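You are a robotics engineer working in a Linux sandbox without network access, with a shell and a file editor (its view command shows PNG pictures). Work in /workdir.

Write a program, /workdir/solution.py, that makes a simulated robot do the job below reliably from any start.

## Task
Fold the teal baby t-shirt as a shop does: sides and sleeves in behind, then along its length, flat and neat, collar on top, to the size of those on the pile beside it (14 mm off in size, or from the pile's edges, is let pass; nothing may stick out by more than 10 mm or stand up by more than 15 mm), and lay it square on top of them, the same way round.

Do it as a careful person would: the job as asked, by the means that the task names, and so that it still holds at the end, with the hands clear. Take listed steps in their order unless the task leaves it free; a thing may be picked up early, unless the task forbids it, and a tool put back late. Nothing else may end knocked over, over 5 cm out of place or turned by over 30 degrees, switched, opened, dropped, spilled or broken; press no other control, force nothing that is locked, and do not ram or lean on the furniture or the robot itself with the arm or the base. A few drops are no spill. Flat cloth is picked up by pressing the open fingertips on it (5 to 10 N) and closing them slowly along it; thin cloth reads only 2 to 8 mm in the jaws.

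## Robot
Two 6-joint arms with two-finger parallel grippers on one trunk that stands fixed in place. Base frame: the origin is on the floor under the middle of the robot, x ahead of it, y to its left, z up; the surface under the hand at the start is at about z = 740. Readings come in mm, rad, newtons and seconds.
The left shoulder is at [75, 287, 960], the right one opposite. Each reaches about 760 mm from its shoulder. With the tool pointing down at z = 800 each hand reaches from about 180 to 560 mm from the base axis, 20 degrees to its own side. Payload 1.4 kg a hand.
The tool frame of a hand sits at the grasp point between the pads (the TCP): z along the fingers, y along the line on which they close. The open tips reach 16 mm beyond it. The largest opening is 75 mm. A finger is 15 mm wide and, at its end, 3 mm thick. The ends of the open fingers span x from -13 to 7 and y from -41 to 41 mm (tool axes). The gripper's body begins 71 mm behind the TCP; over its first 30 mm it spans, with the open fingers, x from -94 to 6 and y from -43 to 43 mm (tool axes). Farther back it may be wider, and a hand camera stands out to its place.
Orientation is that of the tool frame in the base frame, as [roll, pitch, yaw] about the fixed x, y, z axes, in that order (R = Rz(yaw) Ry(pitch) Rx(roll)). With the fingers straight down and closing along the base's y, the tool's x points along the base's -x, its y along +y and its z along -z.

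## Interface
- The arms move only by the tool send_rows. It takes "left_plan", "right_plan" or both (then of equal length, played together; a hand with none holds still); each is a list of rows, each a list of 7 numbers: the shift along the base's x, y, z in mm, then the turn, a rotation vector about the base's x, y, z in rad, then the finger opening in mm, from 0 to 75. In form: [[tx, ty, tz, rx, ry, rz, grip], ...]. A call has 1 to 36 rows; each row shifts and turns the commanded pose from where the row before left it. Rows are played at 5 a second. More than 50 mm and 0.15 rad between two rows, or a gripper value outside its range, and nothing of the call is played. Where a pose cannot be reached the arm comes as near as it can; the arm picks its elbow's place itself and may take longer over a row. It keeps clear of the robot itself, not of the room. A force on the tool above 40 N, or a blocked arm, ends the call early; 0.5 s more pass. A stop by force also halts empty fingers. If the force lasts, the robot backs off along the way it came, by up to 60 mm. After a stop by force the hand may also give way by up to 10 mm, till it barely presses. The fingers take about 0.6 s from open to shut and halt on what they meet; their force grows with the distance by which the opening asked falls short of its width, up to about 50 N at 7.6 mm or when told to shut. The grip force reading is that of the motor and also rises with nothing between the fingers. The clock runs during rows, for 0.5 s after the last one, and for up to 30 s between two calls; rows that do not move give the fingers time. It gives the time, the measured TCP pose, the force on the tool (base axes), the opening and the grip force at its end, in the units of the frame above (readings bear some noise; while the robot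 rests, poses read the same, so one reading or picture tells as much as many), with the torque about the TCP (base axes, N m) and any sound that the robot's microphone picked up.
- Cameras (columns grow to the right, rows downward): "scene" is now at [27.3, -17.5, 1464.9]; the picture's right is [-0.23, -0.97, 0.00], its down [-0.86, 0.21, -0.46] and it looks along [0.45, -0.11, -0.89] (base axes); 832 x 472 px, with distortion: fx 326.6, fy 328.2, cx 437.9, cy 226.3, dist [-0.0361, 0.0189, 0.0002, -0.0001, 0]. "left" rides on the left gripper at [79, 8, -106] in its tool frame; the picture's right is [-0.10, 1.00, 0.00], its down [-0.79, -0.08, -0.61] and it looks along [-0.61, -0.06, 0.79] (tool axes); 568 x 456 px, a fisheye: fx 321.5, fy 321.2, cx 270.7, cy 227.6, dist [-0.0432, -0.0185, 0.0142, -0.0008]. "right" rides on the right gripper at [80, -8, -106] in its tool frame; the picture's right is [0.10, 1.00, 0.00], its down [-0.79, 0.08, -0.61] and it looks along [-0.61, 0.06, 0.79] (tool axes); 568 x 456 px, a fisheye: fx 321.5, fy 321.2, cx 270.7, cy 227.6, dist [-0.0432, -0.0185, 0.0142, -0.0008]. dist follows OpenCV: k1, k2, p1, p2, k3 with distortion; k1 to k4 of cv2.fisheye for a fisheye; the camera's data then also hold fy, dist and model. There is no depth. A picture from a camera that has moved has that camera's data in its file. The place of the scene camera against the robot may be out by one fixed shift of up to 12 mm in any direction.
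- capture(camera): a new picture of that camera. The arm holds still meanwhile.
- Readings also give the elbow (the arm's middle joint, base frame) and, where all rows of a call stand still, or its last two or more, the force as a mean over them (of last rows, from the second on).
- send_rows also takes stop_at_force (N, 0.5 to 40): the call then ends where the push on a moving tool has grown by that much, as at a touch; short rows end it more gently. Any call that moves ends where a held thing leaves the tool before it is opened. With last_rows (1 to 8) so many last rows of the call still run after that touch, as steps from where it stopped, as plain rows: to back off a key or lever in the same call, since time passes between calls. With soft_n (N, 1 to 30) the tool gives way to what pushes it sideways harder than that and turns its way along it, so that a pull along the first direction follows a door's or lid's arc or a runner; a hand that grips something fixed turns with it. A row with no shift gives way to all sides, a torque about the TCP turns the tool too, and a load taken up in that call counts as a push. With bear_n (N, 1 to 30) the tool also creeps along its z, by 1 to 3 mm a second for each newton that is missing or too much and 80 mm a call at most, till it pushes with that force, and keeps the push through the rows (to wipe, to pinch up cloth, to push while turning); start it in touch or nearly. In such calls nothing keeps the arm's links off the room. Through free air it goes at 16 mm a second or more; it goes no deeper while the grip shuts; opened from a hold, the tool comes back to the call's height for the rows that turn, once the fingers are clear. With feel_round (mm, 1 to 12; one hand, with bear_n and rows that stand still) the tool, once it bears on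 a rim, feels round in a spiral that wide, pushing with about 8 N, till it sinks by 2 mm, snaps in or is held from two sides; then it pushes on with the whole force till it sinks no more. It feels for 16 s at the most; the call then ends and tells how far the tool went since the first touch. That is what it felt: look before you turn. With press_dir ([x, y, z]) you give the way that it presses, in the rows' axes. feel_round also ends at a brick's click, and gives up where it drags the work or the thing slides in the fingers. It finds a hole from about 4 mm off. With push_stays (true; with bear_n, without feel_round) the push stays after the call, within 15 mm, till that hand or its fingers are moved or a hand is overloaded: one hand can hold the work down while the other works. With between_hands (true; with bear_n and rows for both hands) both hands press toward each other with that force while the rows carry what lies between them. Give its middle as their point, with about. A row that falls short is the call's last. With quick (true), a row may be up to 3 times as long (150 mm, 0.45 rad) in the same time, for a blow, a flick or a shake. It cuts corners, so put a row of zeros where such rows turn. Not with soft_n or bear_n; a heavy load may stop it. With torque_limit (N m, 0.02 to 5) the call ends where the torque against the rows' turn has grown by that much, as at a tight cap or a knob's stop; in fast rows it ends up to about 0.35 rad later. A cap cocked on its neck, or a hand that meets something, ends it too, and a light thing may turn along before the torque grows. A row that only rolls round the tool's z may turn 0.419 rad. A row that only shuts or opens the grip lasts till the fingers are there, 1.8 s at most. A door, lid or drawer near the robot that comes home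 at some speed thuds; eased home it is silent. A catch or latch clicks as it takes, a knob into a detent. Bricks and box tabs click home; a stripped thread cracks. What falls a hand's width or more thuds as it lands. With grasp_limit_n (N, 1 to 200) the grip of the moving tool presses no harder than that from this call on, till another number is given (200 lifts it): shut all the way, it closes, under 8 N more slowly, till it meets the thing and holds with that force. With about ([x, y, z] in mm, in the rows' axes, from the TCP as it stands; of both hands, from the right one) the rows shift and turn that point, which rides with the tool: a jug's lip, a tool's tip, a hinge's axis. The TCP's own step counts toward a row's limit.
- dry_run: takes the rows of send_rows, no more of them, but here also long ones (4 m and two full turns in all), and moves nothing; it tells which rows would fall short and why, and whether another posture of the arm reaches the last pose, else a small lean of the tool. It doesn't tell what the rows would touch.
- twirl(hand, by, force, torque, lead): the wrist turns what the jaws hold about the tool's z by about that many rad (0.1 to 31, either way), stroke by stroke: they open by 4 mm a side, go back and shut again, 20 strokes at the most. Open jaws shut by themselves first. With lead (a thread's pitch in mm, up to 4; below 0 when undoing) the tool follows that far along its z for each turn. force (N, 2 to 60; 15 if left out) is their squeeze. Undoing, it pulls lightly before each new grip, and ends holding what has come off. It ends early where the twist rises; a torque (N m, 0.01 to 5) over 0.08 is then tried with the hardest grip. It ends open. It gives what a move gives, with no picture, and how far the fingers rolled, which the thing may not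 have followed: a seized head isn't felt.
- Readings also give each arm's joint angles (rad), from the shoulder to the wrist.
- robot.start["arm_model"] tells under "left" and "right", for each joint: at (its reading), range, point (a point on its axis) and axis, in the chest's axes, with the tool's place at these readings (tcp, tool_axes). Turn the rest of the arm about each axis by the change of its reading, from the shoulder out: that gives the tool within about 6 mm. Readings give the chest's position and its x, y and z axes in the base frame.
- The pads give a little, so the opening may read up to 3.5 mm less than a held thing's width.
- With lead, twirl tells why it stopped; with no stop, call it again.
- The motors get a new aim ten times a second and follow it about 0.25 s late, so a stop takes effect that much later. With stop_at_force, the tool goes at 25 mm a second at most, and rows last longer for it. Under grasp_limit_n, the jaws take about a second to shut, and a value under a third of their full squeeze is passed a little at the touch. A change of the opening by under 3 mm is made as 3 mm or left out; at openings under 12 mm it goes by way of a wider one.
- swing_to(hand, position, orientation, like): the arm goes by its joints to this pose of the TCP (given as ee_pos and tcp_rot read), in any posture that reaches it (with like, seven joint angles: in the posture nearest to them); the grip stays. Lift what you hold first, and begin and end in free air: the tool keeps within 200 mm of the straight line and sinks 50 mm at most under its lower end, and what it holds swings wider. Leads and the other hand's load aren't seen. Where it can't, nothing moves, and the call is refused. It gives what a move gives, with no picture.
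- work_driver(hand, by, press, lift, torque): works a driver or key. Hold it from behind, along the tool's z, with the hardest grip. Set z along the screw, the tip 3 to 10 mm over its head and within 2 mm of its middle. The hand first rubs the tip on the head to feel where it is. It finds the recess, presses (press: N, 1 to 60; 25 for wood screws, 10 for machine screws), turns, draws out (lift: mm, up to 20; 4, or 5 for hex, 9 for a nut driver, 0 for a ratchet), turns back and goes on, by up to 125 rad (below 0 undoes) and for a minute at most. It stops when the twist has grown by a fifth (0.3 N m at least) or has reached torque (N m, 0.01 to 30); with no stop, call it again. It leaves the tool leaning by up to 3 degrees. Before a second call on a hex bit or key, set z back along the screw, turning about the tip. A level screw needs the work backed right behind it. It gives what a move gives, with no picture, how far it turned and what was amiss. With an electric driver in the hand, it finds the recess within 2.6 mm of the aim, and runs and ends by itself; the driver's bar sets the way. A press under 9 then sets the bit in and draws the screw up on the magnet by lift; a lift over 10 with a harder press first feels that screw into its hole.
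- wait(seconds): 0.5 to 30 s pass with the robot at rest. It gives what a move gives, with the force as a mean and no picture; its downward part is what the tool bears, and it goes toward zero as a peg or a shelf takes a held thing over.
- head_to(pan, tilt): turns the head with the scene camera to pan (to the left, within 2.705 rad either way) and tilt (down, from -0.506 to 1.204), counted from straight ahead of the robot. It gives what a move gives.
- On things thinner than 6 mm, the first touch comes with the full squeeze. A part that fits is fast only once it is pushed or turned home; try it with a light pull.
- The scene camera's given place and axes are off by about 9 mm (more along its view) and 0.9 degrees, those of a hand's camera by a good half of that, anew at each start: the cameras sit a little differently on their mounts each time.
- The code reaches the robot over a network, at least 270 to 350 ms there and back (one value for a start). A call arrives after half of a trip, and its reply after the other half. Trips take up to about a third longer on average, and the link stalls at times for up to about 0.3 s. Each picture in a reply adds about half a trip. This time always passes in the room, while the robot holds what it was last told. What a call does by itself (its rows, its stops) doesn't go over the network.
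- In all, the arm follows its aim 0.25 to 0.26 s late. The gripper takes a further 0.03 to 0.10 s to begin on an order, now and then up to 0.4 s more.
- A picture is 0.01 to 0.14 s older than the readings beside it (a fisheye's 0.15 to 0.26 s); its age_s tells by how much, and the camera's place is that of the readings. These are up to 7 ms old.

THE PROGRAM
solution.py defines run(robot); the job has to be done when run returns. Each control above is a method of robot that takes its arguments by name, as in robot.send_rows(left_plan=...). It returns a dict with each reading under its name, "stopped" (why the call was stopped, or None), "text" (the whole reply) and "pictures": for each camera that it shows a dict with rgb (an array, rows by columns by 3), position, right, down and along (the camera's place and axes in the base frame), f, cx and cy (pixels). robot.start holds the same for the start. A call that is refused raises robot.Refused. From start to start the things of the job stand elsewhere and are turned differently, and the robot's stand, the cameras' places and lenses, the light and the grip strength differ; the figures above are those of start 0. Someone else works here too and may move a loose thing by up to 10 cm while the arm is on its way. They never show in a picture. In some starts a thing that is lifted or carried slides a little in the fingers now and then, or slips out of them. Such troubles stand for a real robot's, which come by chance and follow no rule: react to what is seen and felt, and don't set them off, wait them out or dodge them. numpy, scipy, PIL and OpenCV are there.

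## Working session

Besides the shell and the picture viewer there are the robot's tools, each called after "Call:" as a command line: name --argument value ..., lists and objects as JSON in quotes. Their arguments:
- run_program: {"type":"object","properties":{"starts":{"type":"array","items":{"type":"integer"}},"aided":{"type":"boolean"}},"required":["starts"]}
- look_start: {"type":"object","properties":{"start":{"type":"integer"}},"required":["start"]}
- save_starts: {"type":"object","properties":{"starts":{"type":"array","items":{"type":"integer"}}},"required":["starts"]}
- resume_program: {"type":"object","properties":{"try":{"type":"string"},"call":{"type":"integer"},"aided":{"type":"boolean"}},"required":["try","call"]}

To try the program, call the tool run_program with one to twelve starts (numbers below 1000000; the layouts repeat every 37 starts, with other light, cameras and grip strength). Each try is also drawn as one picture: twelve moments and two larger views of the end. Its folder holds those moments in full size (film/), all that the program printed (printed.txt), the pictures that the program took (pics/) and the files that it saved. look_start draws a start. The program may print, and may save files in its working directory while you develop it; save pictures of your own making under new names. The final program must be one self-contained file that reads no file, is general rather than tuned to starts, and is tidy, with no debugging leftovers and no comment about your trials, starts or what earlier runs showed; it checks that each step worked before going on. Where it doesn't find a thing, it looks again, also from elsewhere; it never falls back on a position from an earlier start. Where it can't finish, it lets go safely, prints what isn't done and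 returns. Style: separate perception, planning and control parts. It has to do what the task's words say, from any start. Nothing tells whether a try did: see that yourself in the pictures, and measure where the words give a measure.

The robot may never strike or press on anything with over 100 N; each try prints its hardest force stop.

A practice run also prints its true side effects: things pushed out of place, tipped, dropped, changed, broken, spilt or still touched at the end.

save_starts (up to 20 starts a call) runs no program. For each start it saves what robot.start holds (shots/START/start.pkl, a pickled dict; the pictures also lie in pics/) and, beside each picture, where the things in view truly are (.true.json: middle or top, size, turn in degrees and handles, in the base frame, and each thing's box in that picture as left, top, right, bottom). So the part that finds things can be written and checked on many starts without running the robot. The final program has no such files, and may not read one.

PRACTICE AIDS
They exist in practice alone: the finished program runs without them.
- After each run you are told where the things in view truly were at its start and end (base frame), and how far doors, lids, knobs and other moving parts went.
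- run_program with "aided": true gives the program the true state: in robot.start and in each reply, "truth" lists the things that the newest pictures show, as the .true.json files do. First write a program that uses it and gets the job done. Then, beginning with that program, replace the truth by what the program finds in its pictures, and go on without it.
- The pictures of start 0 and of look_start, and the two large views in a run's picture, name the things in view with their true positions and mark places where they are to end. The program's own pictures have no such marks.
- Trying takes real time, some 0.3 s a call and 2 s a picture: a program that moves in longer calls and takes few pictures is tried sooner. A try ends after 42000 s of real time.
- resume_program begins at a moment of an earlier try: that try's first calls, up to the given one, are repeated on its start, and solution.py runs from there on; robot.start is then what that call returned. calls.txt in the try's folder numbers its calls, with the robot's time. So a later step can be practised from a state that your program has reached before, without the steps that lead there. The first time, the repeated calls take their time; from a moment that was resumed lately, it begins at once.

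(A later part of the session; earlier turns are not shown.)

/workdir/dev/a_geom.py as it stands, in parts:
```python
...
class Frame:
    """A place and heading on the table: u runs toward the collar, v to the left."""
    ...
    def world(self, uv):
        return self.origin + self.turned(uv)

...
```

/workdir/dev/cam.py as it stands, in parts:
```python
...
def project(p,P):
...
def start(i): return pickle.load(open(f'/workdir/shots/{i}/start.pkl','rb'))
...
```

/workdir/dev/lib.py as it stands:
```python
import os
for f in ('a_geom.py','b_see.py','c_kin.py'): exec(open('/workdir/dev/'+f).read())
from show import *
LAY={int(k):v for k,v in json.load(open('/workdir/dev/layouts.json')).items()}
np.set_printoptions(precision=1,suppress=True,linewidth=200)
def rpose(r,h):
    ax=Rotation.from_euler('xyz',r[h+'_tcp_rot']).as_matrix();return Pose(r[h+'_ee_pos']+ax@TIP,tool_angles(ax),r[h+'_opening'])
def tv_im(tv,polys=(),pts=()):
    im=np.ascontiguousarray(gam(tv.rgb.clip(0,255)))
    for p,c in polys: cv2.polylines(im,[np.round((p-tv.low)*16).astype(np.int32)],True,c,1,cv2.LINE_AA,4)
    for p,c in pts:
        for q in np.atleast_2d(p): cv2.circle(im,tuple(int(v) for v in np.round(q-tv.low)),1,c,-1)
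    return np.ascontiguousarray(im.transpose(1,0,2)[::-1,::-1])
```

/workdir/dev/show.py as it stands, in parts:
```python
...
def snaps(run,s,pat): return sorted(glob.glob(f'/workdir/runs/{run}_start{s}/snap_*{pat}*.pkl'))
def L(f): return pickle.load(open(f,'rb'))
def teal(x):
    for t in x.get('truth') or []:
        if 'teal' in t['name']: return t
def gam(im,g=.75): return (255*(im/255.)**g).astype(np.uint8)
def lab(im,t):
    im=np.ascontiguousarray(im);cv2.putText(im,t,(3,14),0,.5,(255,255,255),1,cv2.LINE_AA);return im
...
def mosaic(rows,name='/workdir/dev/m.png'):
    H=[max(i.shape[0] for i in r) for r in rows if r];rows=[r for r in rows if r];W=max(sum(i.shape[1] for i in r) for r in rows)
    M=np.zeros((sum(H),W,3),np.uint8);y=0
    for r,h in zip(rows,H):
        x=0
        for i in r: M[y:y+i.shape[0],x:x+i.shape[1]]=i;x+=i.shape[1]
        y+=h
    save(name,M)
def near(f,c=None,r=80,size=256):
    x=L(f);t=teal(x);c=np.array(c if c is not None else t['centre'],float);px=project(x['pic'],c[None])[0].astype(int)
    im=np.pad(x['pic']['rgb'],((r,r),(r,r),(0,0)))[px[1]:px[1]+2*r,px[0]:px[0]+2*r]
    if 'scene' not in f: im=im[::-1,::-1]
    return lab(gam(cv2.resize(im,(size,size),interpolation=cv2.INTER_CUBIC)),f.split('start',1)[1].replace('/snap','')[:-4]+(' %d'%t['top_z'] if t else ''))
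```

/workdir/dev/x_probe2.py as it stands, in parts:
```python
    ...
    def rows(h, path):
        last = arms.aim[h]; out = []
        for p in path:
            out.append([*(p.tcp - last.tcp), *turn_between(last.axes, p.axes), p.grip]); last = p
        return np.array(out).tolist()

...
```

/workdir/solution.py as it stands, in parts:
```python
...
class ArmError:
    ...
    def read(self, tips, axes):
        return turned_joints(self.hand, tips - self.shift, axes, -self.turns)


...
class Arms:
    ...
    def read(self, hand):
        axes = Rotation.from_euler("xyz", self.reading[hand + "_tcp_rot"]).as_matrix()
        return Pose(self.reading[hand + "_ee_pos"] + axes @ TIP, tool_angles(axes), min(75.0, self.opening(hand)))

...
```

```bash
cd /workdir/dev; export OMP_NUM_THREADS=1; (python3 fake.py 27 5 2 > /tmp/fa.txt 2>&1 & python3 fake.py 30 35 9 > /tmp/fb.txt 2>&1; wait); cat /tmp/fa.txt /tmp/fb.txt; sed -n '/^PILE/,$p' /tmp/fk/27/log.txt | cut -c1-170 | head -40; grep -h SPARE /tmp/fk/{27,5,2,30,35,9}/log.txt
```

```text
The shirt is folded and lies on the pile.
27 t 227 cpu 25 worst (-5, 'HH', 122, 7) box [-96. -83.] [80. 79.]
The shirt is folded and lies on the pile.
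5 t 216 cpu 27 worst (2, 'lReach', 15, 7) box [-79. -90.] [98. 73.]
The shirt is folded and lies on the pile.
2 t 228 cpu 30 worst (3, 'lBody', 105, 3) box [-85. -78.] [99. 94.]
The shirt is folded and lies on the pile.
30 t 217 cpu 26 worst (4, 'lReach', 183, 2) box [-78. -89.] [98. 73.]
The shirt is folded and lies on the pile.
35 t 228 cpu 25 worst (-4, 'lReach', 26, 8) box [-88. -96.] [91. 69.]
The shirt is folded and lies on the pile.
9 t 225 cpu 41 worst (2, 'HH', 77, 7) box [-95. -83.] [82. 79.]
PILE [289.  288.1] 4.0
   TRUE packet [[362, -53, 742], 749, [522, -38, 742]] pile [291, 287, 4]
PACKET [444.4 -43.1] 5.4 [179.8 163.7]
FLIP 53 [-85.  12.  10.] [-85.  14.   4.] [ 94.  12. -15.] [94. 12. -7.]
 t161.4 w21 n21 |l tip [370 -51 774] err [ 0 -0 -0] r[-0 -0 -0] F [0 0 0] op 46.0 
   TRUE hover [[362, -53, 742], 749, [522, -38, 742]] pile [291, 287, 4]
unmoved 100 667
 t163.5 w22 n5 |l tip [370 -51 758] err [ 0 -0 -0] r[-0 -0 -0] F [0 0 0] op 46.0 
 t165.7 w22 n20 stop |l tip [370 -51 746] err [ 0 -0 16.2] r[-0 -0 -0] F [0 0 0] op 46.0 STOP touch
touch left True -1.8
 t169.2 w22 n14 bear |l tip [388 -49 745] err [-0  0  0.9] r[0 0 0] F [0 0 0] op 5.0 
PINCH left 0 5.0 yaw -85 lean 12 tilt 10 open 46.0 z 5.1
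 t177.6 w22 n42 |l tip [394 238 958] err [ 0 -0 -0] r[-0 -0 -0] F [0 0 0] op 5.0 
 t179.5 w22 n42 |l tip [386 295 956] err [ 0 -0 -0] r[-0 -0 -0] F [0 0 0] op 5.0 
   TRUE hanging [[362, -53, 742], 749, [522, -38, 742]] pile [291, 287, 4]
 t183.7 w23 n14 |l tip [223 284 794] err [ 0 -0 -0] r[-0 -0 -0] F [0 0 0] op 5.0 
   TRUE flipheld [[362, -53, 742], 749, [522, -38, 742]] pile [291, 287, 4]
 t189.0 w23 n19 |l tip [265 420 965] err [ 0 0 -0] r[0 0 0] F [0 0 0] op 40.0 
   TRUE laid [[362, -53, 742], 749, [522, -38, 742]] pile [291, 287, 4]
LAID [5.  0.8] -0.1 [180.9 162.1]
RESULT
 t191.8 w23 n9 |l tip [326 329 796] err [ 0 0 -0] r[-0 0 0] F [0 0 0] op 45.0 
 t194.3 w23 n9 bear |l tip [326 330 789] err [ 0  0 -1.5] r[-0 0 0] F [0 0 0] op 45.0 
 t195.5 w24 n3 |l tip [326 330 839] err [-0.1 -0  6 ] r[-0 0 0] F [0 0 0] op 45.0 
 t197.6 w24 n7 |l tip [331 254 802] err [-0.1 0  6 ] r[-0 0 0] F [0 0 0] op 45.0 
 t200.0 w24 n9 bear |l tip [332 254 790] err [ 0 -0 -1.4] r[-0 0 0] F [0 0 0] op 45.0 
 t201.3 w24 n3 |l tip [332 254 840] err [-0.1 0  6 ] r[-0 0 0] F [0 0 0] op 45.0 
 t203.3 w24 n7 |l tip [242 248 802] err [-0.1 0  6 ] r[-0 0 0] F [0 0 0] op 45.0 
 t205.8 w24 n9 bear |l tip [242 248 790] err [ 0 -0 -1.3] r[-0 0 0] F [0 0 0] op 45.0 
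 t207.0 w24 n3 |l tip [242 248 840] err [-0.1 0  6 ] r[-0 0 0] F [0 0 0] op 45.0 
 t209.1 w24 n7 |l tip [236 323 802] err [-0.1 -0  6 ] r[-0 0 0] F [0 0 0] op 45.0 
 t211.5 w24 n9 bear |l tip [237 323 789] err [ 0  0 -1.5] r[-0 0 0] F [0 0 0] op 45.0 
 t212.8 w24 n3 |l tip [237 323 839] err [-0.1 -0  6 ] r[-0 0 0] F [0 0 0] op 45.0 
 t214.6 w24 n6 |l tip [265 420 971] err [-0.1 -0  6 ] r[-0 0 0] F [0 0 0] op 40.0 
   TRUE laid [[362, -53, 742], 749, [522, -38, 742]] pile [291, 287, 4]
LAID [5.  0.8] -0.1 [180.9 162.1]
FINAL [-85.3 -80.4] [95.6 81.7] off 6.6
 t218.3 w24 n13 |r tip [ 260 -128 830] err [ 0 0 -0] r[-0 -0 0] F [0 0 0] op 75.0 
NUDGE [-7.9 -1.2]
 t221.1 w25 n9 |l tip [279 288 802] err [-0.1 0  6 ] r[-0 0 0] F [0 0 0] op 72.0 
   SPARE -5 HH 1/16 held
   SPARE -26 rFurn 12/13 cal
```

Call:
run_program --starts '[0,2,5,9,11,14,16,24,27,30,33,35]' --aided true

```text
start 0: the program ran to its end; ended at 247 s after 119 calls; force stops 0; side effects: none; picture: runs/031_start0/film.png
truly, at the start (base frame, mm): teal baby t-shirt middle [453.0, -36.0, 742.0], its own corners (two of the hem, then the upper outer ends) [[268.0, -168.0, 742.0], [273.0, 101.0, 745.0], [544.0, 171.0, 743.0], [537.0, -247.0, 743.0]], the middle of its top edge [613.0, -39.0, 742.0], 100% lying open; larder left door middle [398.0, -525.0, 998.0], turned to 0.0 degrees (shut 0.0, open 98.0); folded yellow baby t-shirt middle [490.0, 307.0, 770.0], turned -97.0 degrees; folded white baby t-shirt middle [487.0, 304.0, 750.0], turned -100.0 degrees
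truly, at the end (base frame, mm): teal baby t-shirt middle [470.0, 311.0, 794.0], its own corners (two of the hem, then the upper outer ends) [[537.0, 345.0, 784.0], [528.0, 243.0, 784.0], [476.0, 356.0, 798.0], [485.0, 272.0, 795.0]], the middle of its top edge [564.0, 298.0, 782.0], 27% lying open; folded yellow baby t-shirt middle [490.0, 307.0, 770.0], turned -97.0 degrees; folded white baby t-shirt middle [487.0, 304.0, 750.0], turned -100.0 degrees; larder left door middle [398.0, -525.0, 998.0], turned to 0.0 degrees (shut 0.0, open 98.0)
truly, parts that move: larder left door turns from 0 (shut) to 98 (open) degrees: 0 at the start, 0 to 0 on the way, 0 at the end
The shirt is folded and lies on the pile.

start 2: the program ran to its end; ended at 277 s after 122 calls; force stops 0; side effects: none; picture: runs/031_start2/film.png
truly, at the start (base frame, mm): teal baby t-shirt middle [362.0, -51.0, 742.0], its own corners (two of the hem, then the upper outer ends) [[184.0, -192.0, 742.0], [175.0, 77.0, 745.0], [442.0, 161.0, 743.0], [456.0, -257.0, 743.0]], the middle of its top edge [522.0, -45.0, 742.0], 100% lying open; folded yellow baby t-shirt middle [388.0, 292.0, 770.0], turned -68.0 degrees; folded white baby t-shirt middle [383.0, 299.0, 750.0], turned -71.0 degrees; larder left door middle [298.0, -525.0, 998.0], turned to 0.0 degrees (shut 0.0, open 98.0)
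truly, at the end (base frame, mm): teal baby t-shirt middle [379.0, 299.0, 792.0], its own corners (two of the hem, then the upper outer ends) [[407.0, 365.0, 782.0], [460.0, 244.0, 783.0], [431.0, 339.0, 783.0], [421.0, 274.0, 789.0]], the middle of its top edge [457.0, 318.0, 782.0], 30% lying open; folded yellow baby t-shirt middle [387.0, 292.0, 770.0], turned -68.0 degrees; folded white baby t-shirt middle [383.0, 299.0, 750.0], turned -71.0 degrees; larder left door middle [298.0, -525.0, 998.0], turned to 0.0 degrees (shut 0.0, open 98.0)
truly, parts that move: larder left door turns from 0 (shut) to 98 (open) degrees: 0 at the start, 0 to 0 on the way, 0 at the end
Not done: patting the shirt flat and square (it lies on the pile, but is 24 mm off the pile's size or edges).

start 5: the program ran to its end; ended at 284 s after 131 calls; force stops 0; side effects: none; picture: runs/031_start5/film.png
truly, at the start (base frame, mm): teal baby t-shirt middle [533.0, 102.0, 742.0], its own corners (two of the hem, then the upper outer ends) [[343.0, -22.0, 742.0], [359.0, 246.0, 745.0], [632.0, 305.0, 743.0], [608.0, -112.0, 743.0]], the middle of its top edge [693.0, 92.0, 742.0], 100% lying open; larder left door middle [448.0, -375.0, 998.0], turned to 0.0 degrees (shut 0.0, open 98.0); folded yellow baby t-shirt middle [511.0, 472.0, 770.0], turned -78.0 degrees; folded white baby t-shirt middle [508.0, 480.0, 750.0], turned -80.0 degrees
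truly, at the end (base frame, mm): teal baby t-shirt middle [498.0, 477.0, 794.0], its own corners (two of the hem, then the upper outer ends) [[526.0, 521.0, 782.0], [546.0, 445.0, 781.0], [546.0, 504.0, 781.0], [534.0, 454.0, 790.0]], the middle of its top edge [584.0, 492.0, 782.0], 30% lying open; larder left door middle [448.0, -375.0, 998.0], turned to 0.0 degrees (shut 0.0, open 98.0); folded yellow baby t-shirt middle [511.0, 472.0, 770.0], turned -78.0 degrees; folded white baby t-shirt middle [508.0, 480.0, 750.0], turned -80.0 degrees
truly, parts that move: larder left door turns from 0 (shut) to 98 (open) degrees: 0 at the start, 0 to 0 on the way, 0 at the end
Not done: patting the shirt flat and square (it lies on the pile, but is 14 mm off the pile's size or edges).

start 9: the program ran to its end; ended at 287 s after 122 calls; force stops 0; side effects: none; picture: runs/031_start9/film.png
truly, at the start (base frame, mm): teal baby t-shirt middle [362.0, 3.0, 742.0], its own corners (two of the hem, then the upper outer ends) [[191.0, -146.0, 742.0], [169.0, 122.0, 745.0], [432.0, 219.0, 743.0], [466.0, -198.0, 743.0]], the middle of its top edge [522.0, 17.0, 742.0], 100% lying open; folded yellow baby t-shirt middle [413.0, 352.0, 770.0], turned -62.0 degrees; folded white baby t-shirt middle [407.0, 356.0, 750.0], turned -64.0 degrees; larder left door middle [298.0, -475.0, 998.0], turned to -0.0 degrees (shut 0.0, open 98.0)
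truly, at the end (base frame, mm): teal baby t-shirt middle [391.0, 350.0, 795.0], its own corners (two of the hem, then the upper outer ends) [[411.0, 409.0, 782.0], [455.0, 350.0, 782.0], [397.0, 388.0, 800.0], [422.0, 329.0, 790.0]], the middle of its top edge [473.0, 394.0, 782.0], 28% lying open; folded yellow baby t-shirt middle [413.0, 352.0, 770.0], turned -62.0 degrees; larder left door middle [298.0, -475.0, 998.0], turned to -0.0 degrees (shut 0.0, open 98.0); folded white baby t-shirt middle [407.0, 356.0, 750.0], turned -64.0 degrees
truly, parts that move: larder left door turns from 0 (shut) to 98 (open) degrees: -0 at the start, -0 to -0 on the way, -0 at the end
Not done: patting the shirt flat and square (it lies on the pile, but is 15 mm off the pile's size or edges).

start 11: the program ran to its end; ended at 281 s after 127 calls; force stops 0; side effects: none; picture: runs/031_start11/film.png
truly, at the start (base frame, mm): teal baby t-shirt middle [364.0, -22.0, 742.0], its own corners (two of the hem, then the upper outer ends) [[175.0, -148.0, 742.0], [188.0, 121.0, 745.0], [461.0, 182.0, 743.0], [441.0, -235.0, 743.0]], the middle of its top edge [524.0, -30.0, 742.0], 100% lying open; folded yellow baby t-shirt middle [304.0, 364.0, 770.0], turned -104.0 degrees; folded white baby t-shirt middle [301.0, 360.0, 750.0], turned -107.0 degrees; larder left door middle [298.0, -475.0, 998.0], turned to 0.0 degrees (shut 0.0, open 98.0)
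truly, at the end (base frame, mm): teal baby t-shirt middle [300.0, 371.0, 792.0], its own corners (two of the hem, then the upper outer ends) [[299.0, 419.0, 782.0], [365.0, 277.0, 777.0], [358.0, 379.0, 786.0], [326.0, 337.0, 790.0]], the middle of its top edge [364.0, 348.0, 782.0], 32% lying open; folded yellow baby t-shirt middle [304.0, 364.0, 770.0], turned -104.0 degrees; folded white baby t-shirt middle [301.0, 360.0, 750.0], turned -107.0 degrees; larder left door middle [298.0, -475.0, 998.0], turned to 0.0 degrees (shut 0.0, open 98.0)
truly, parts that move: larder left door turns from 0 (shut) to 98 (open) degrees: 0 at the start, 0 to 0 on the way, 0 at the end
Not done: patting the shirt flat and square (it lies on the pile, but is 46 mm off the pile's size or edges).

start 14: the program ran to its end; ended at 241 s after 115 calls; force stops 0; side effects: none; picture: runs/031_start14/film.png
truly, at the start (base frame, mm): teal baby t-shirt middle [460.0, -58.0, 742.0], its own corners (two of the hem, then the upper outer ends) [[295.0, -214.0, 742.0], [263.0, 54.0, 745.0], [521.0, 160.0, 743.0], [572.0, -255.0, 743.0]], the middle of its top edge [619.0, -38.0, 742.0], 100% lying open; folded yellow baby t-shirt middle [468.0, 322.0, 770.0], turned -79.0 degrees; folded white baby t-shirt middle [465.0, 330.0, 750.0], turned -81.0 degrees; larder left door middle [398.0, -525.0, 998.0], turned to 0.0 degrees (shut 0.0, open 98.0)
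truly, at the end (base frame, mm): teal baby t-shirt middle [460.0, 330.0, 794.0], its own corners (two of the hem, then the upper outer ends) [[487.0, 365.0, 782.0], [515.0, 265.0, 786.0], [511.0, 359.0, 792.0], [507.0, 305.0, 781.0]], the middle of its top edge [548.0, 327.0, 782.0], 27% lying open; folded yellow baby t-shirt middle [468.0, 322.0, 770.0], turned -79.0 degrees; folded white baby t-shirt middle [465.0, 330.0, 750.0], turned -81.0 degrees
truly, parts that move: larder left door turns from 0 (shut) to 98 (open) degrees: 0 at the start, 0 to 0 on the way, 0 at the end
The shirt is folded and lies on the pile.

start 16: the program ran to its end; ended at 262 s after 123 calls; force stops 0; side effects: none; picture: runs/031_start16/film.png
truly, at the start (base frame, mm): teal baby t-shirt middle [465.0, 84.0, 742.0], its own corners (two of the hem, then the upper outer ends) [[291.0, -61.0, 742.0], [275.0, 208.0, 745.0], [540.0, 298.0, 743.0], [565.0, -120.0, 743.0]], the middle of its top edge [625.0, 94.0, 742.0], 100% lying open; larder left door middle [398.0, -375.0, 998.0], turned to 0.0 degrees (shut 0.0, open 98.0); folded yellow baby t-shirt middle [492.0, 455.0, 770.0], turned -109.0 degrees; folded white baby t-shirt middle [489.0, 453.0, 750.0], turned -112.0 degrees
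truly, at the end (base frame, mm): teal baby t-shirt middle [470.0, 463.0, 794.0], its own corners (two of the hem, then the upper outer ends) [[531.0, 497.0, 782.0], [543.0, 403.0, 787.0], [501.0, 494.0, 806.0], [484.0, 424.0, 791.0]], the middle of its top edge [555.0, 438.0, 782.0], 27% lying open; larder left door middle [398.0, -375.0, 998.0], turned to 0.0 degrees (shut 0.0, open 98.0); folded yellow baby t-shirt middle [492.0, 455.0, 770.0], turned -109.0 degrees; folded white baby t-shirt middle [489.0, 453.0, 750.0], turned -112.0 degrees
truly, parts that move: larder left door turns from 0 (shut) to 98 (open) degrees: 0 at the start, 0 to 0 on the way, 0 at the end
Not done: patting the shirt flat and square (it lies on the pile, but is 27 mm off the pile's size or edges).

start 24: the program ran to its end; ended at 275 s after 124 calls; force stops 0; side effects: none; picture: runs/031_start24/film.png
truly, at the start (base frame, mm): teal baby t-shirt middle [488.0, 102.0, 742.0], its own corners (two of the hem, then the upper outer ends) [[295.0, -18.0, 742.0], [317.0, 250.0, 745.0], [592.0, 303.0, 743.0], [559.0, -114.0, 743.0]], the middle of its top edge [648.0, 89.0, 742.0], 100% lying open; larder left door middle [448.0, -375.0, 998.0], turned to 0.0 degrees (shut 0.0, open 98.0); folded yellow baby t-shirt middle [457.0, 469.0, 770.0], turned -84.0 degrees; folded white baby t-shirt middle [455.0, 475.0, 750.0], turned -86.0 degrees
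truly, at the end (base frame, mm): teal baby t-shirt middle [434.0, 479.0, 792.0], its own corners (two of the hem, then the upper outer ends) [[480.0, 534.0, 782.0], [506.0, 423.0, 782.0], [454.0, 510.0, 800.0], [456.0, 446.0, 785.0]], the middle of its top edge [520.0, 487.0, 782.0], 31% lying open; folded yellow baby t-shirt middle [457.0, 469.0, 770.0], turned -84.0 degrees; larder left door middle [448.0, -375.0, 998.0], turned to 0.0 degrees (shut 0.0, open 98.0); folded white baby t-shirt middle [455.0, 475.0, 750.0], turned -86.0 degrees
truly, parts that move: larder left door turns from 0 (shut) to 98 (open) degrees: 0 at the start, 0 to 0 on the way, 0 at the end
Not done: patting the shirt flat and square (it lies on the pile, but is 22 mm off the pile's size or edges).

start 27: the program ran to its end; ended at 275 s after 129 calls; force stops 0; side effects: none; picture: runs/031_start27/film.png
truly, at the start (base frame, mm): teal baby t-shirt middle [362.0, -53.0, 742.0], its own corners (two of the hem, then the upper outer ends) [[193.0, -204.0, 742.0], [168.0, 64.0, 745.0], [430.0, 163.0, 743.0], [468.0, -253.0, 743.0]], the middle of its top edge [522.0, -38.0, 742.0], 100% lying open; folded yellow baby t-shirt middle [291.0, 287.0, 770.0], turned -86.0 degrees; folded white baby t-shirt middle [290.0, 291.0, 750.0], turned -89.0 degrees; larder left door middle [298.0, -525.0, 998.0], turned to 0.0 degrees (shut 0.0, open 98.0)
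truly, at the end (base frame, mm): teal baby t-shirt middle [276.0, 290.0, 793.0], its own corners (two of the hem, then the upper outer ends) [[338.0, 338.0, 783.0], [358.0, 243.0, 784.0], [290.0, 334.0, 804.0], [292.0, 253.0, 787.0]], the middle of its top edge [365.0, 303.0, 782.0], 28% lying open; folded yellow baby t-shirt middle [291.0, 287.0, 770.0], turned -86.0 degrees; folded white baby t-shirt middle [290.0, 291.0, 750.0], turned -89.0 degrees; larder left door middle [298.0, -525.0, 998.0], turned to 0.0 degrees (shut 0.0, open 98.0)
truly, parts that move: larder left door turns from 0 (shut) to 98 (open) degrees: 0 at the start, 0 to 0 on the way, 0 at the end
The shirt is folded and lies on the pile.

start 30: the program ran to its end; ended at 248 s after 115 calls; force stops 0; side effects: none; picture: runs/031_start30/film.png
truly, at the start (base frame, mm): teal baby t-shirt middle [522.0, 39.0, 742.0], its own corners (two of the hem, then the upper outer ends) [[330.0, -82.0, 742.0], [350.0, 186.0, 745.0], [624.0, 241.0, 743.0], [594.0, -176.0, 743.0]], the middle of its top edge [682.0, 27.0, 742.0], 100% lying open; folded yellow baby t-shirt middle [549.0, 410.0, 770.0], turned -95.0 degrees; larder left door middle [448.0, -425.0, 998.0], turned to 0.0 degrees (shut 0.0, open 98.0); folded white baby t-shirt middle [546.0, 409.0, 750.0], turned -98.0 degrees
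truly, at the end (base frame, mm): teal baby t-shirt middle [539.0, 412.0, 792.0], its own corners (two of the hem, then the upper outer ends) [[626.0, 470.0, 782.0], [586.0, 344.0, 781.0], [552.0, 448.0, 800.0], [572.0, 377.0, 791.0]], the middle of its top edge [624.0, 405.0, 783.0], 29% lying open; folded yellow baby t-shirt middle [549.0, 411.0, 770.0], turned -95.0 degrees; folded white baby t-shirt middle [546.0, 409.0, 750.0], turned -98.0 degrees; larder left door middle [448.0, -425.0, 998.0], turned to 0.0 degrees (shut 0.0, open 98.0)
truly, parts that move: larder left door turns from 0 (shut) to 98 (open) degrees: 0 at the start, 0 to 0 on the way, 0 at the end
The shirt is folded and lies on the pile.

start 33: the program ran to its end; ended at 261 s after 115 calls; force stops 0; side effects: none; picture: runs/031_start33/film.png
truly, at the start (base frame, mm): teal baby t-shirt middle [457.0, -99.0, 742.0], its own corners (two of the hem, then the upper outer ends) [[277.0, -237.0, 742.0], [273.0, 33.0, 745.0], [541.0, 111.0, 743.0], [547.0, -307.0, 743.0]], the middle of its top edge [617.0, -97.0, 742.0], 100% lying open; folded yellow baby t-shirt middle [376.0, 248.0, 770.0], turned -84.0 degrees; folded white baby t-shirt middle [375.0, 254.0, 750.0], turned -86.0 degrees; larder left door middle [398.0, -575.0, 998.0], turned to 0.0 degrees (shut 0.0, open 98.0)
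truly, at the end (base frame, mm): teal baby t-shirt middle [365.0, 249.0, 793.0], its own corners (two of the hem, then the upper outer ends) [[423.0, 323.0, 785.0], [427.0, 211.0, 786.0], [400.0, 296.0, 801.0], [391.0, 224.0, 795.0]], the middle of its top edge [450.0, 247.0, 782.0], 29% lying open; folded yellow baby t-shirt middle [376.0, 248.0, 770.0], turned -84.0 degrees; folded white baby t-shirt middle [375.0, 254.0, 750.0], turned -86.0 degrees
truly, parts that move: larder left door turns from 0 (shut) to 98 (open) degrees: 0 at the start, 0 to 0 on the way, 0 at the end
The shirt is folded and lies on the pile.

start 35: the program ran to its end; ended at 270 s after 122 calls; force stops 0; side effects: none; picture: runs/031_start35/film.png
truly, at the start (base frame, mm): teal baby t-shirt middle [361.0, -45.0, 742.0], its own corners (two of the hem, then the upper outer ends) [[175.0, -175.0, 742.0], [182.0, 94.0, 745.0], [454.0, 161.0, 743.0], [442.0, -257.0, 743.0]], the middle of its top edge [521.0, -50.0, 742.0], 100% lying open; folded yellow baby t-shirt middle [311.0, 286.0, 770.0], turned -114.0 degrees; folded white baby t-shirt middle [308.0, 286.0, 750.0], turned -116.0 degrees; larder left door middle [298.0, -525.0, 998.0], turned to 0.0 degrees (shut 0.0, open 98.0)
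truly, at the end (base frame, mm): teal baby t-shirt middle [316.0, 291.0, 792.0], its own corners (two of the hem, then the upper outer ends) [[396.0, 314.0, 782.0], [350.0, 191.0, 782.0], [362.0, 305.0, 801.0], [348.0, 255.0, 785.0]], the middle of its top edge [379.0, 241.0, 782.0], 30% lying open; folded yellow baby t-shirt middle [311.0, 286.0, 770.0], turned -114.0 degrees; folded white baby t-shirt middle [308.0, 286.0, 750.0], turned -116.0 degrees; larder left door middle [298.0, -525.0, 998.0], turned to 0.0 degrees (shut 0.0, open 98.0)
truly, parts that move: larder left door turns from 0 (shut) to 98 (open) degrees: 0 at the start, 0 to 0 on the way, 0 at the end
Not done: patting the shirt flat and square (it lies on the pile, but is 14 mm off the pile's size or edges).
```

```bash
cd /workdir/dev; cat > s2.py <<'E'
"""s2.py RUN SIZE starts: hanging, held, laid, patted; in the pile's frame"""
from lib import *
import sys
def yellow(x): return [t for t in x['truth'] if 'yellow' in t['name']][0]
def pv(f,size=250,w=125,z=795,P=None):
    x=L(f);t=teal(x);s=int(f.split('start')[1].split('/')[0]);l=LAY[s%37];P=P or Frame(l['pile'],l['pang'])
    g=np.linspace(w,-w,size);U,V=np.meshgrid(g,g,indexing='ij');pts=np.dstack([P.world(np.dstack([U,V])),np.full_like(U,z)])
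    px=project(x['pic'],pts.reshape(-1,3)).reshape(size,size,2).astype(np.float32)
    im=np.ascontiguousarray(gam(cv2.remap(x['pic']['rgb'],px,None,cv2.INTER_CUBIC)))
    return lab(im,'%s %s %s'%(s,f.split('_')[-2],'%d'%t['top_z'] if t else ''))
if __name__=='__main__':
    run=sys.argv[1];size=int(sys.argv[2]);rows=[]
    for s in map(int,sys.argv[3:]):
        H=snaps(run,s,'hanging');hold=snaps(run,s,'flipheld');laid=snaps(run,s,'laid');P=snaps(run,s,'packet')
        x=L(P[-1]);c=teal(x)['centre']
        rows.append([pv(P[-1],size,z=755,P=Frame(c,0))]+[near(f,r=70 if 'scene' in f else 200,size=size) for f in H[:2]]+[pv(f,size) for f in hold[:1]+laid[:2]])
    mosaic(rows)
E
python3 s2.py 031 250 0 9 24 16 27 33; cp m.png m1.png; python3 s2.py 031 250 2 5 11 14 30 35
```

```text
(no output)
```

View /workdir/dev/m1.png

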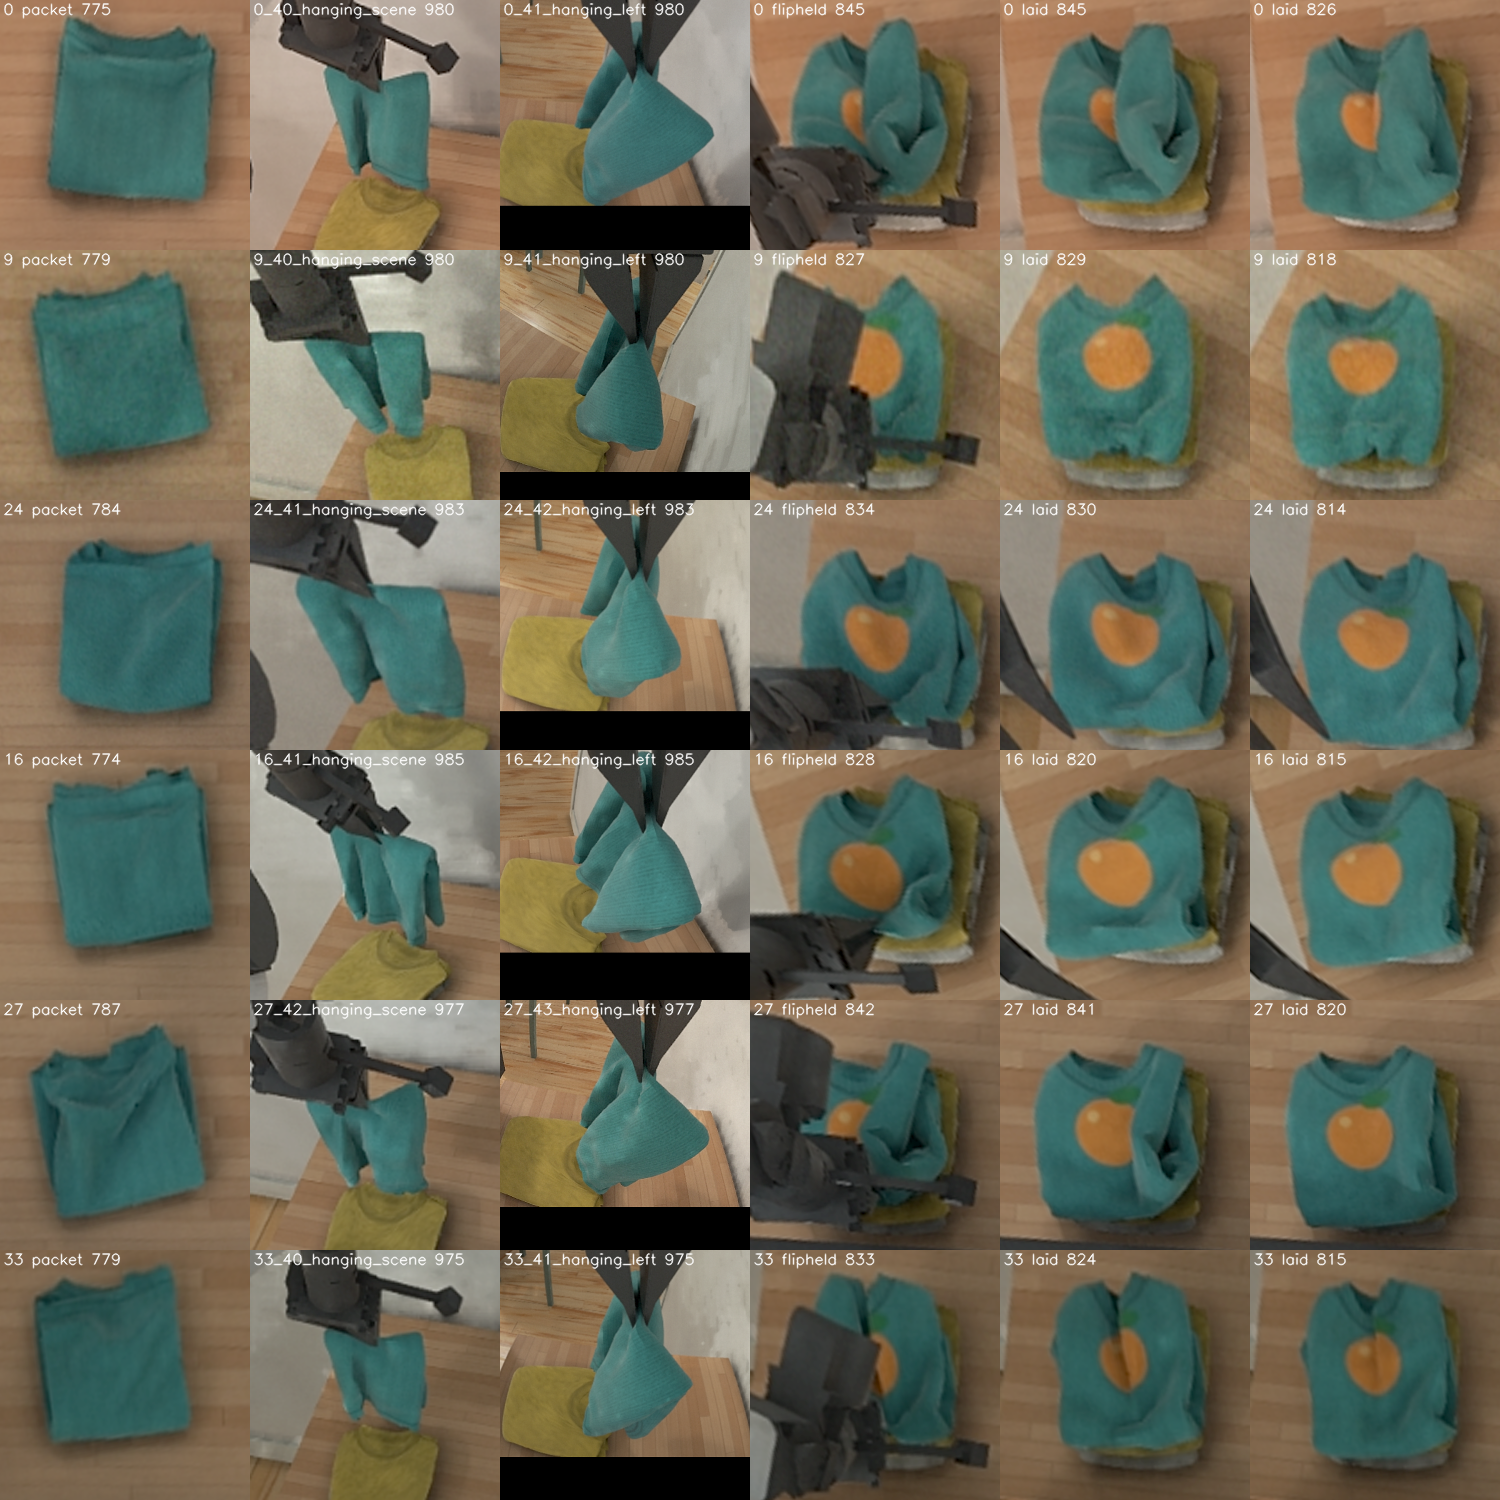

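View /workdir/dev/m.png

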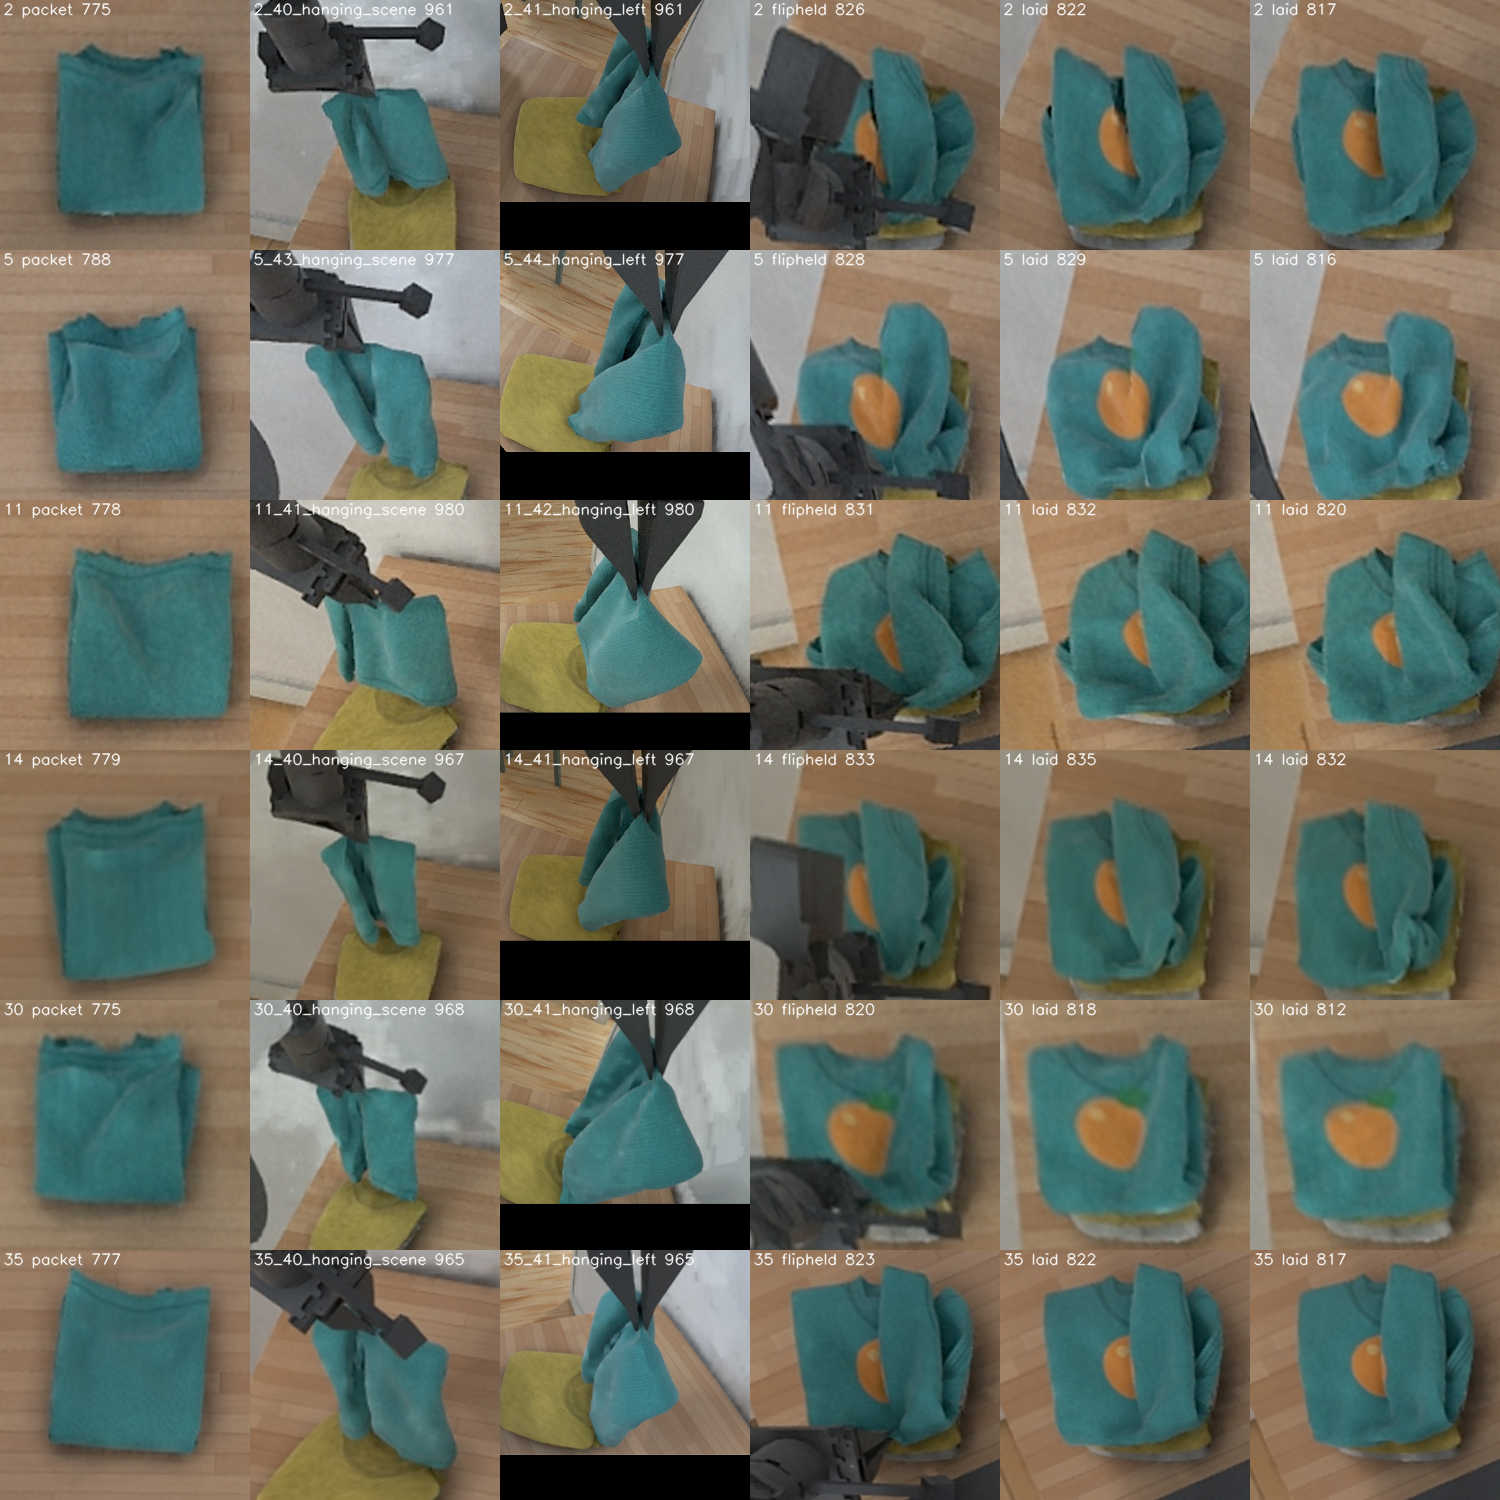

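```bash
cd /workdir/dev; for s in 0 2 5 9 11 14 16 24 27 30 33 35; do echo -n "$s: "; sed -n '/^FINAL/,$p' ../runs/031_start$s/log.txt | grep -E "NUDGE|TRUE" | sed -E 's/ +/ /g' | tr '\n' ';'; grep -B3 ^FINAL ../runs/031_start$s/log.txt | grep TRUE | sed -E 's/ +/ /g'; done; grep -n "def roll\|def lay_on\|def rolling\|def plan_roll" old2/*.py; sed -n '/^def roll/,/^def release/p' old2/d_plan.py | head -70
```

```text
0: NUDGE [12.6 -6. ]; TRUE laid [[470, 311, 794], 824, [564, 298, 782]] pile [490, 307, -7]; TRUE laid [[468, 314, 795], 826, [560, 298, 782]] pile [490, 307, -7]
2: NUDGE [-7.5 2.8]; TRUE laid [[379, 299, 792], 815, [457, 318, 782]] pile [387, 292, 22]; TRUE laid [[381, 300, 793], 817, [459, 318, 782]] pile [388, 292, 22]
5: NUDGE [-5.1 -6.2]; TRUE laid [[498, 477, 794], 816, [584, 492, 782]] pile [511, 472, 12]; TRUE laid [[499, 478, 794], 816, [584, 493, 782]] pile [511, 472, 12]
9: NUDGE [ 6. -11.4]; TRUE laid [[391, 350, 795], 817, [473, 394, 782]] pile [413, 352, 28]; TRUE laid [[388, 353, 795], 818, [469, 395, 782]] pile [413, 352, 28]
11: NUDGE [1.7 7.8]; TRUE laid [[300, 371, 792], 820, [364, 348, 782]] pile [304, 364, -14]; TRUE laid [[297, 366, 793], 820, [360, 346, 782]] pile [304, 364, -14]
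14: NUDGE [-1.8 -7.8]; TRUE laid [[460, 330, 794], 824, [548, 327, 782]] pile [468, 322, 11]; TRUE laid [[461, 331, 795], 832, [549, 328, 782]] pile [468, 322, 11]
16: NUDGE [17.1 -3.1]; TRUE laid [[470, 463, 794], 813, [555, 438, 782]] pile [492, 455, -19]; TRUE laid [[467, 466, 794], 815, [553, 442, 782]] pile [491, 455, -19]
24: NUDGE [14.7 -5.4]; TRUE laid [[434, 479, 792], 813, [520, 487, 782]] pile [457, 469, 6]; TRUE laid [[432, 480, 792], 814, [517, 488, 782]] pile [457, 469, 6]
27: NUDGE [ 9.5 -5.6]; TRUE laid [[276, 290, 793], 817, [365, 303, 782]] pile [291, 287, 4]; TRUE laid [[274, 291, 794], 820, [364, 303, 782]] pile [291, 287, 4]
30: NUDGE [6.9 4.1]; TRUE laid [[539, 412, 792], 811, [624, 405, 783]] pile [549, 411, -5]; TRUE laid [[538, 412, 793], 812, [624, 405, 784]] pile [549, 411, -5]
33: NUDGE [ 8.4 -3.3]; TRUE laid [[365, 249, 793], 814, [450, 247, 782]] pile [376, 248, 6]; TRUE laid [[363, 250, 793], 815, [448, 247, 782]] pile [376, 248, 6]
35: NUDGE [-9.7 4. ]; TRUE laid [[316, 291, 792], 816, [379, 241, 782]] pile [311, 286, -24]; TRUE laid [[319, 288, 793], 817, [385, 235, 780]] pile [311, 286, -24]
```

```bash
cd /workdir/dev; ls ../runs | sed 's/_start.*//' | uniq -c | tail -14; ls ../runs/020_start31 | tr '\n' ' '; grep -n -i "roll" old2/j_job.py old2/d_plan.py | head -20
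```

```text
      1 018
      1 019
     12 020
      1 021
      1 022
      1 023
      1 024
      1 025
      1 026
     12 027
     10 028
     12 029
     12 030
     12 031
calls.txt film film.png log.txt pics printed.txt snap_01_start_scene.pkl snap_02_hover_left.pkl snap_03_hover_scene.pkl snap_04_locate_scene.pkl snap_05_hover_left.pkl snap_06_hover_right.pkl snap_07_pinched_scene.pkl snap_08_held_scene.pkl snap_09_folded_scene.pkl snap_10_locate_scene.pkl snap_11_hover_right.pkl snap_12_hover_left.pkl snap_13_pinched_scene.pkl snap_14_held_scene.pkl snap_15_folded_scene.pkl snap_16_locate_scene.pkl snap_17_locate_scene.pkl snap_18_hover_left.pkl snap_19_hover_right.pkl snap_20_drawn_scene.pkl snap_21_hemheld_scene.pkl snap_22_packet_scene.pkl snap_23_pile_scene.pkl snap_24_packet_scene.pkl snap_25_shoved_scene.pkl snap_26_shoved_scene.pkl snap_27_pile_scene.pkl snap_28_packet_scene.pkl snap_29_hover_left.pkl snap_30_shut_left.pkl snap_31_shut_left.pkl snap_32_laid_scene.pkl snap_33_laid_scene.pkl snap_34_packet_scene.pkl snap_35_pat_scene.pkl snap_36_pat_scene.pkl snap_37_pat_scene.pkl snap_38_pat_scene.pkl snap_39_packet_scene.pkl snap_40_side_right.pkl solution.py 
```

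```bash
cd /workdir/dev; grep -n -i "def \|ROLL" ../runs/020_start31/solution.py | sed -n '/release_moves/,$p' | head -5; python3 - <<'E'
import re
s=open('/workdir/runs/020_start31/solution.py').read()
for name in ('def roll_moves','def rolling','def turn_over','def lay_on','def stack','def turning_over','def flip'):
    for m in re.finditer(name,s):
        e=re.search(r'\n\n\n|\n\n    def ',s[m.start():]);print(s[m.start():m.start()+e.start()]);print()
E
python3 - <<'E'
from s2 import *
import glob
S=sorted(int(d.split('start')[1]) for d in glob.glob('/workdir/runs/020_start*'))
ims=[]
for s in S:
    laid=snaps('020',s,'laid');P=snaps('020',s,'packet')
    if not laid: continue
    b=[p for p in P if p<laid[0]][-1];c=teal(L(b))['centre']
    ims.append([pv(b,250,z=755,P=Frame(c,0)),pv(laid[0]),pv(P[-1])])
mosaic([sum(ims[k:k+2],[]) for k in range(0,len(ims),2)])
E
```

```text
697:def release_moves(grab, pose, opening, out):
712:    def __init__(self, robot):
719:    def pose(self, hand):
723:    def opening(self, hand):
726:    def plan(self, moves, step=45.0, hover=0.0):
def lay_on_pile(self):
        arms, hand = self.arms, "left"
        for attempt in range(3):
            DBG.tag = 'pile'  # DEV
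            self.pile = self.eyes.pile()
            patch = self.find_packet()
            DBG.p('PILE', self.pile.origin, self.pile.angle / DEG, 'packet at', self.pile.local(self.frame.origin), (self.frame.angle - self.pile.angle) / DEG)  # DEV
            if attempt == 2 or self.bring_alongside():
                break
        packet, pile, width = self.frame, self.pile, self.size[1]
        bias = arms.bias[hand].copy()
        path = arms.plan({hand: roll_track(packet, width, pile, bias)}, 32, 30)[hand]
        DBG.p('ROLL', [np.round((path[k].angles - [pile.angle, 0, 0]) / DEG) for k in (0, len(path) // 2, -1)])  # DEV
        grab = Grab(packet.world([0, 30 - width / 2]), packet.v, path[0].angles, patch.outline, PACKET)
        self.take({hand: grab}, self.shape)
        path = [arms.aim[hand]] + [p.moved(arms.bias[hand] - bias) for p in path[1:]]
        arms.carry({hand: path})
        self.straighten(hand, path[-4:])
        arms.release({hand: grab}, 36, 26)
```

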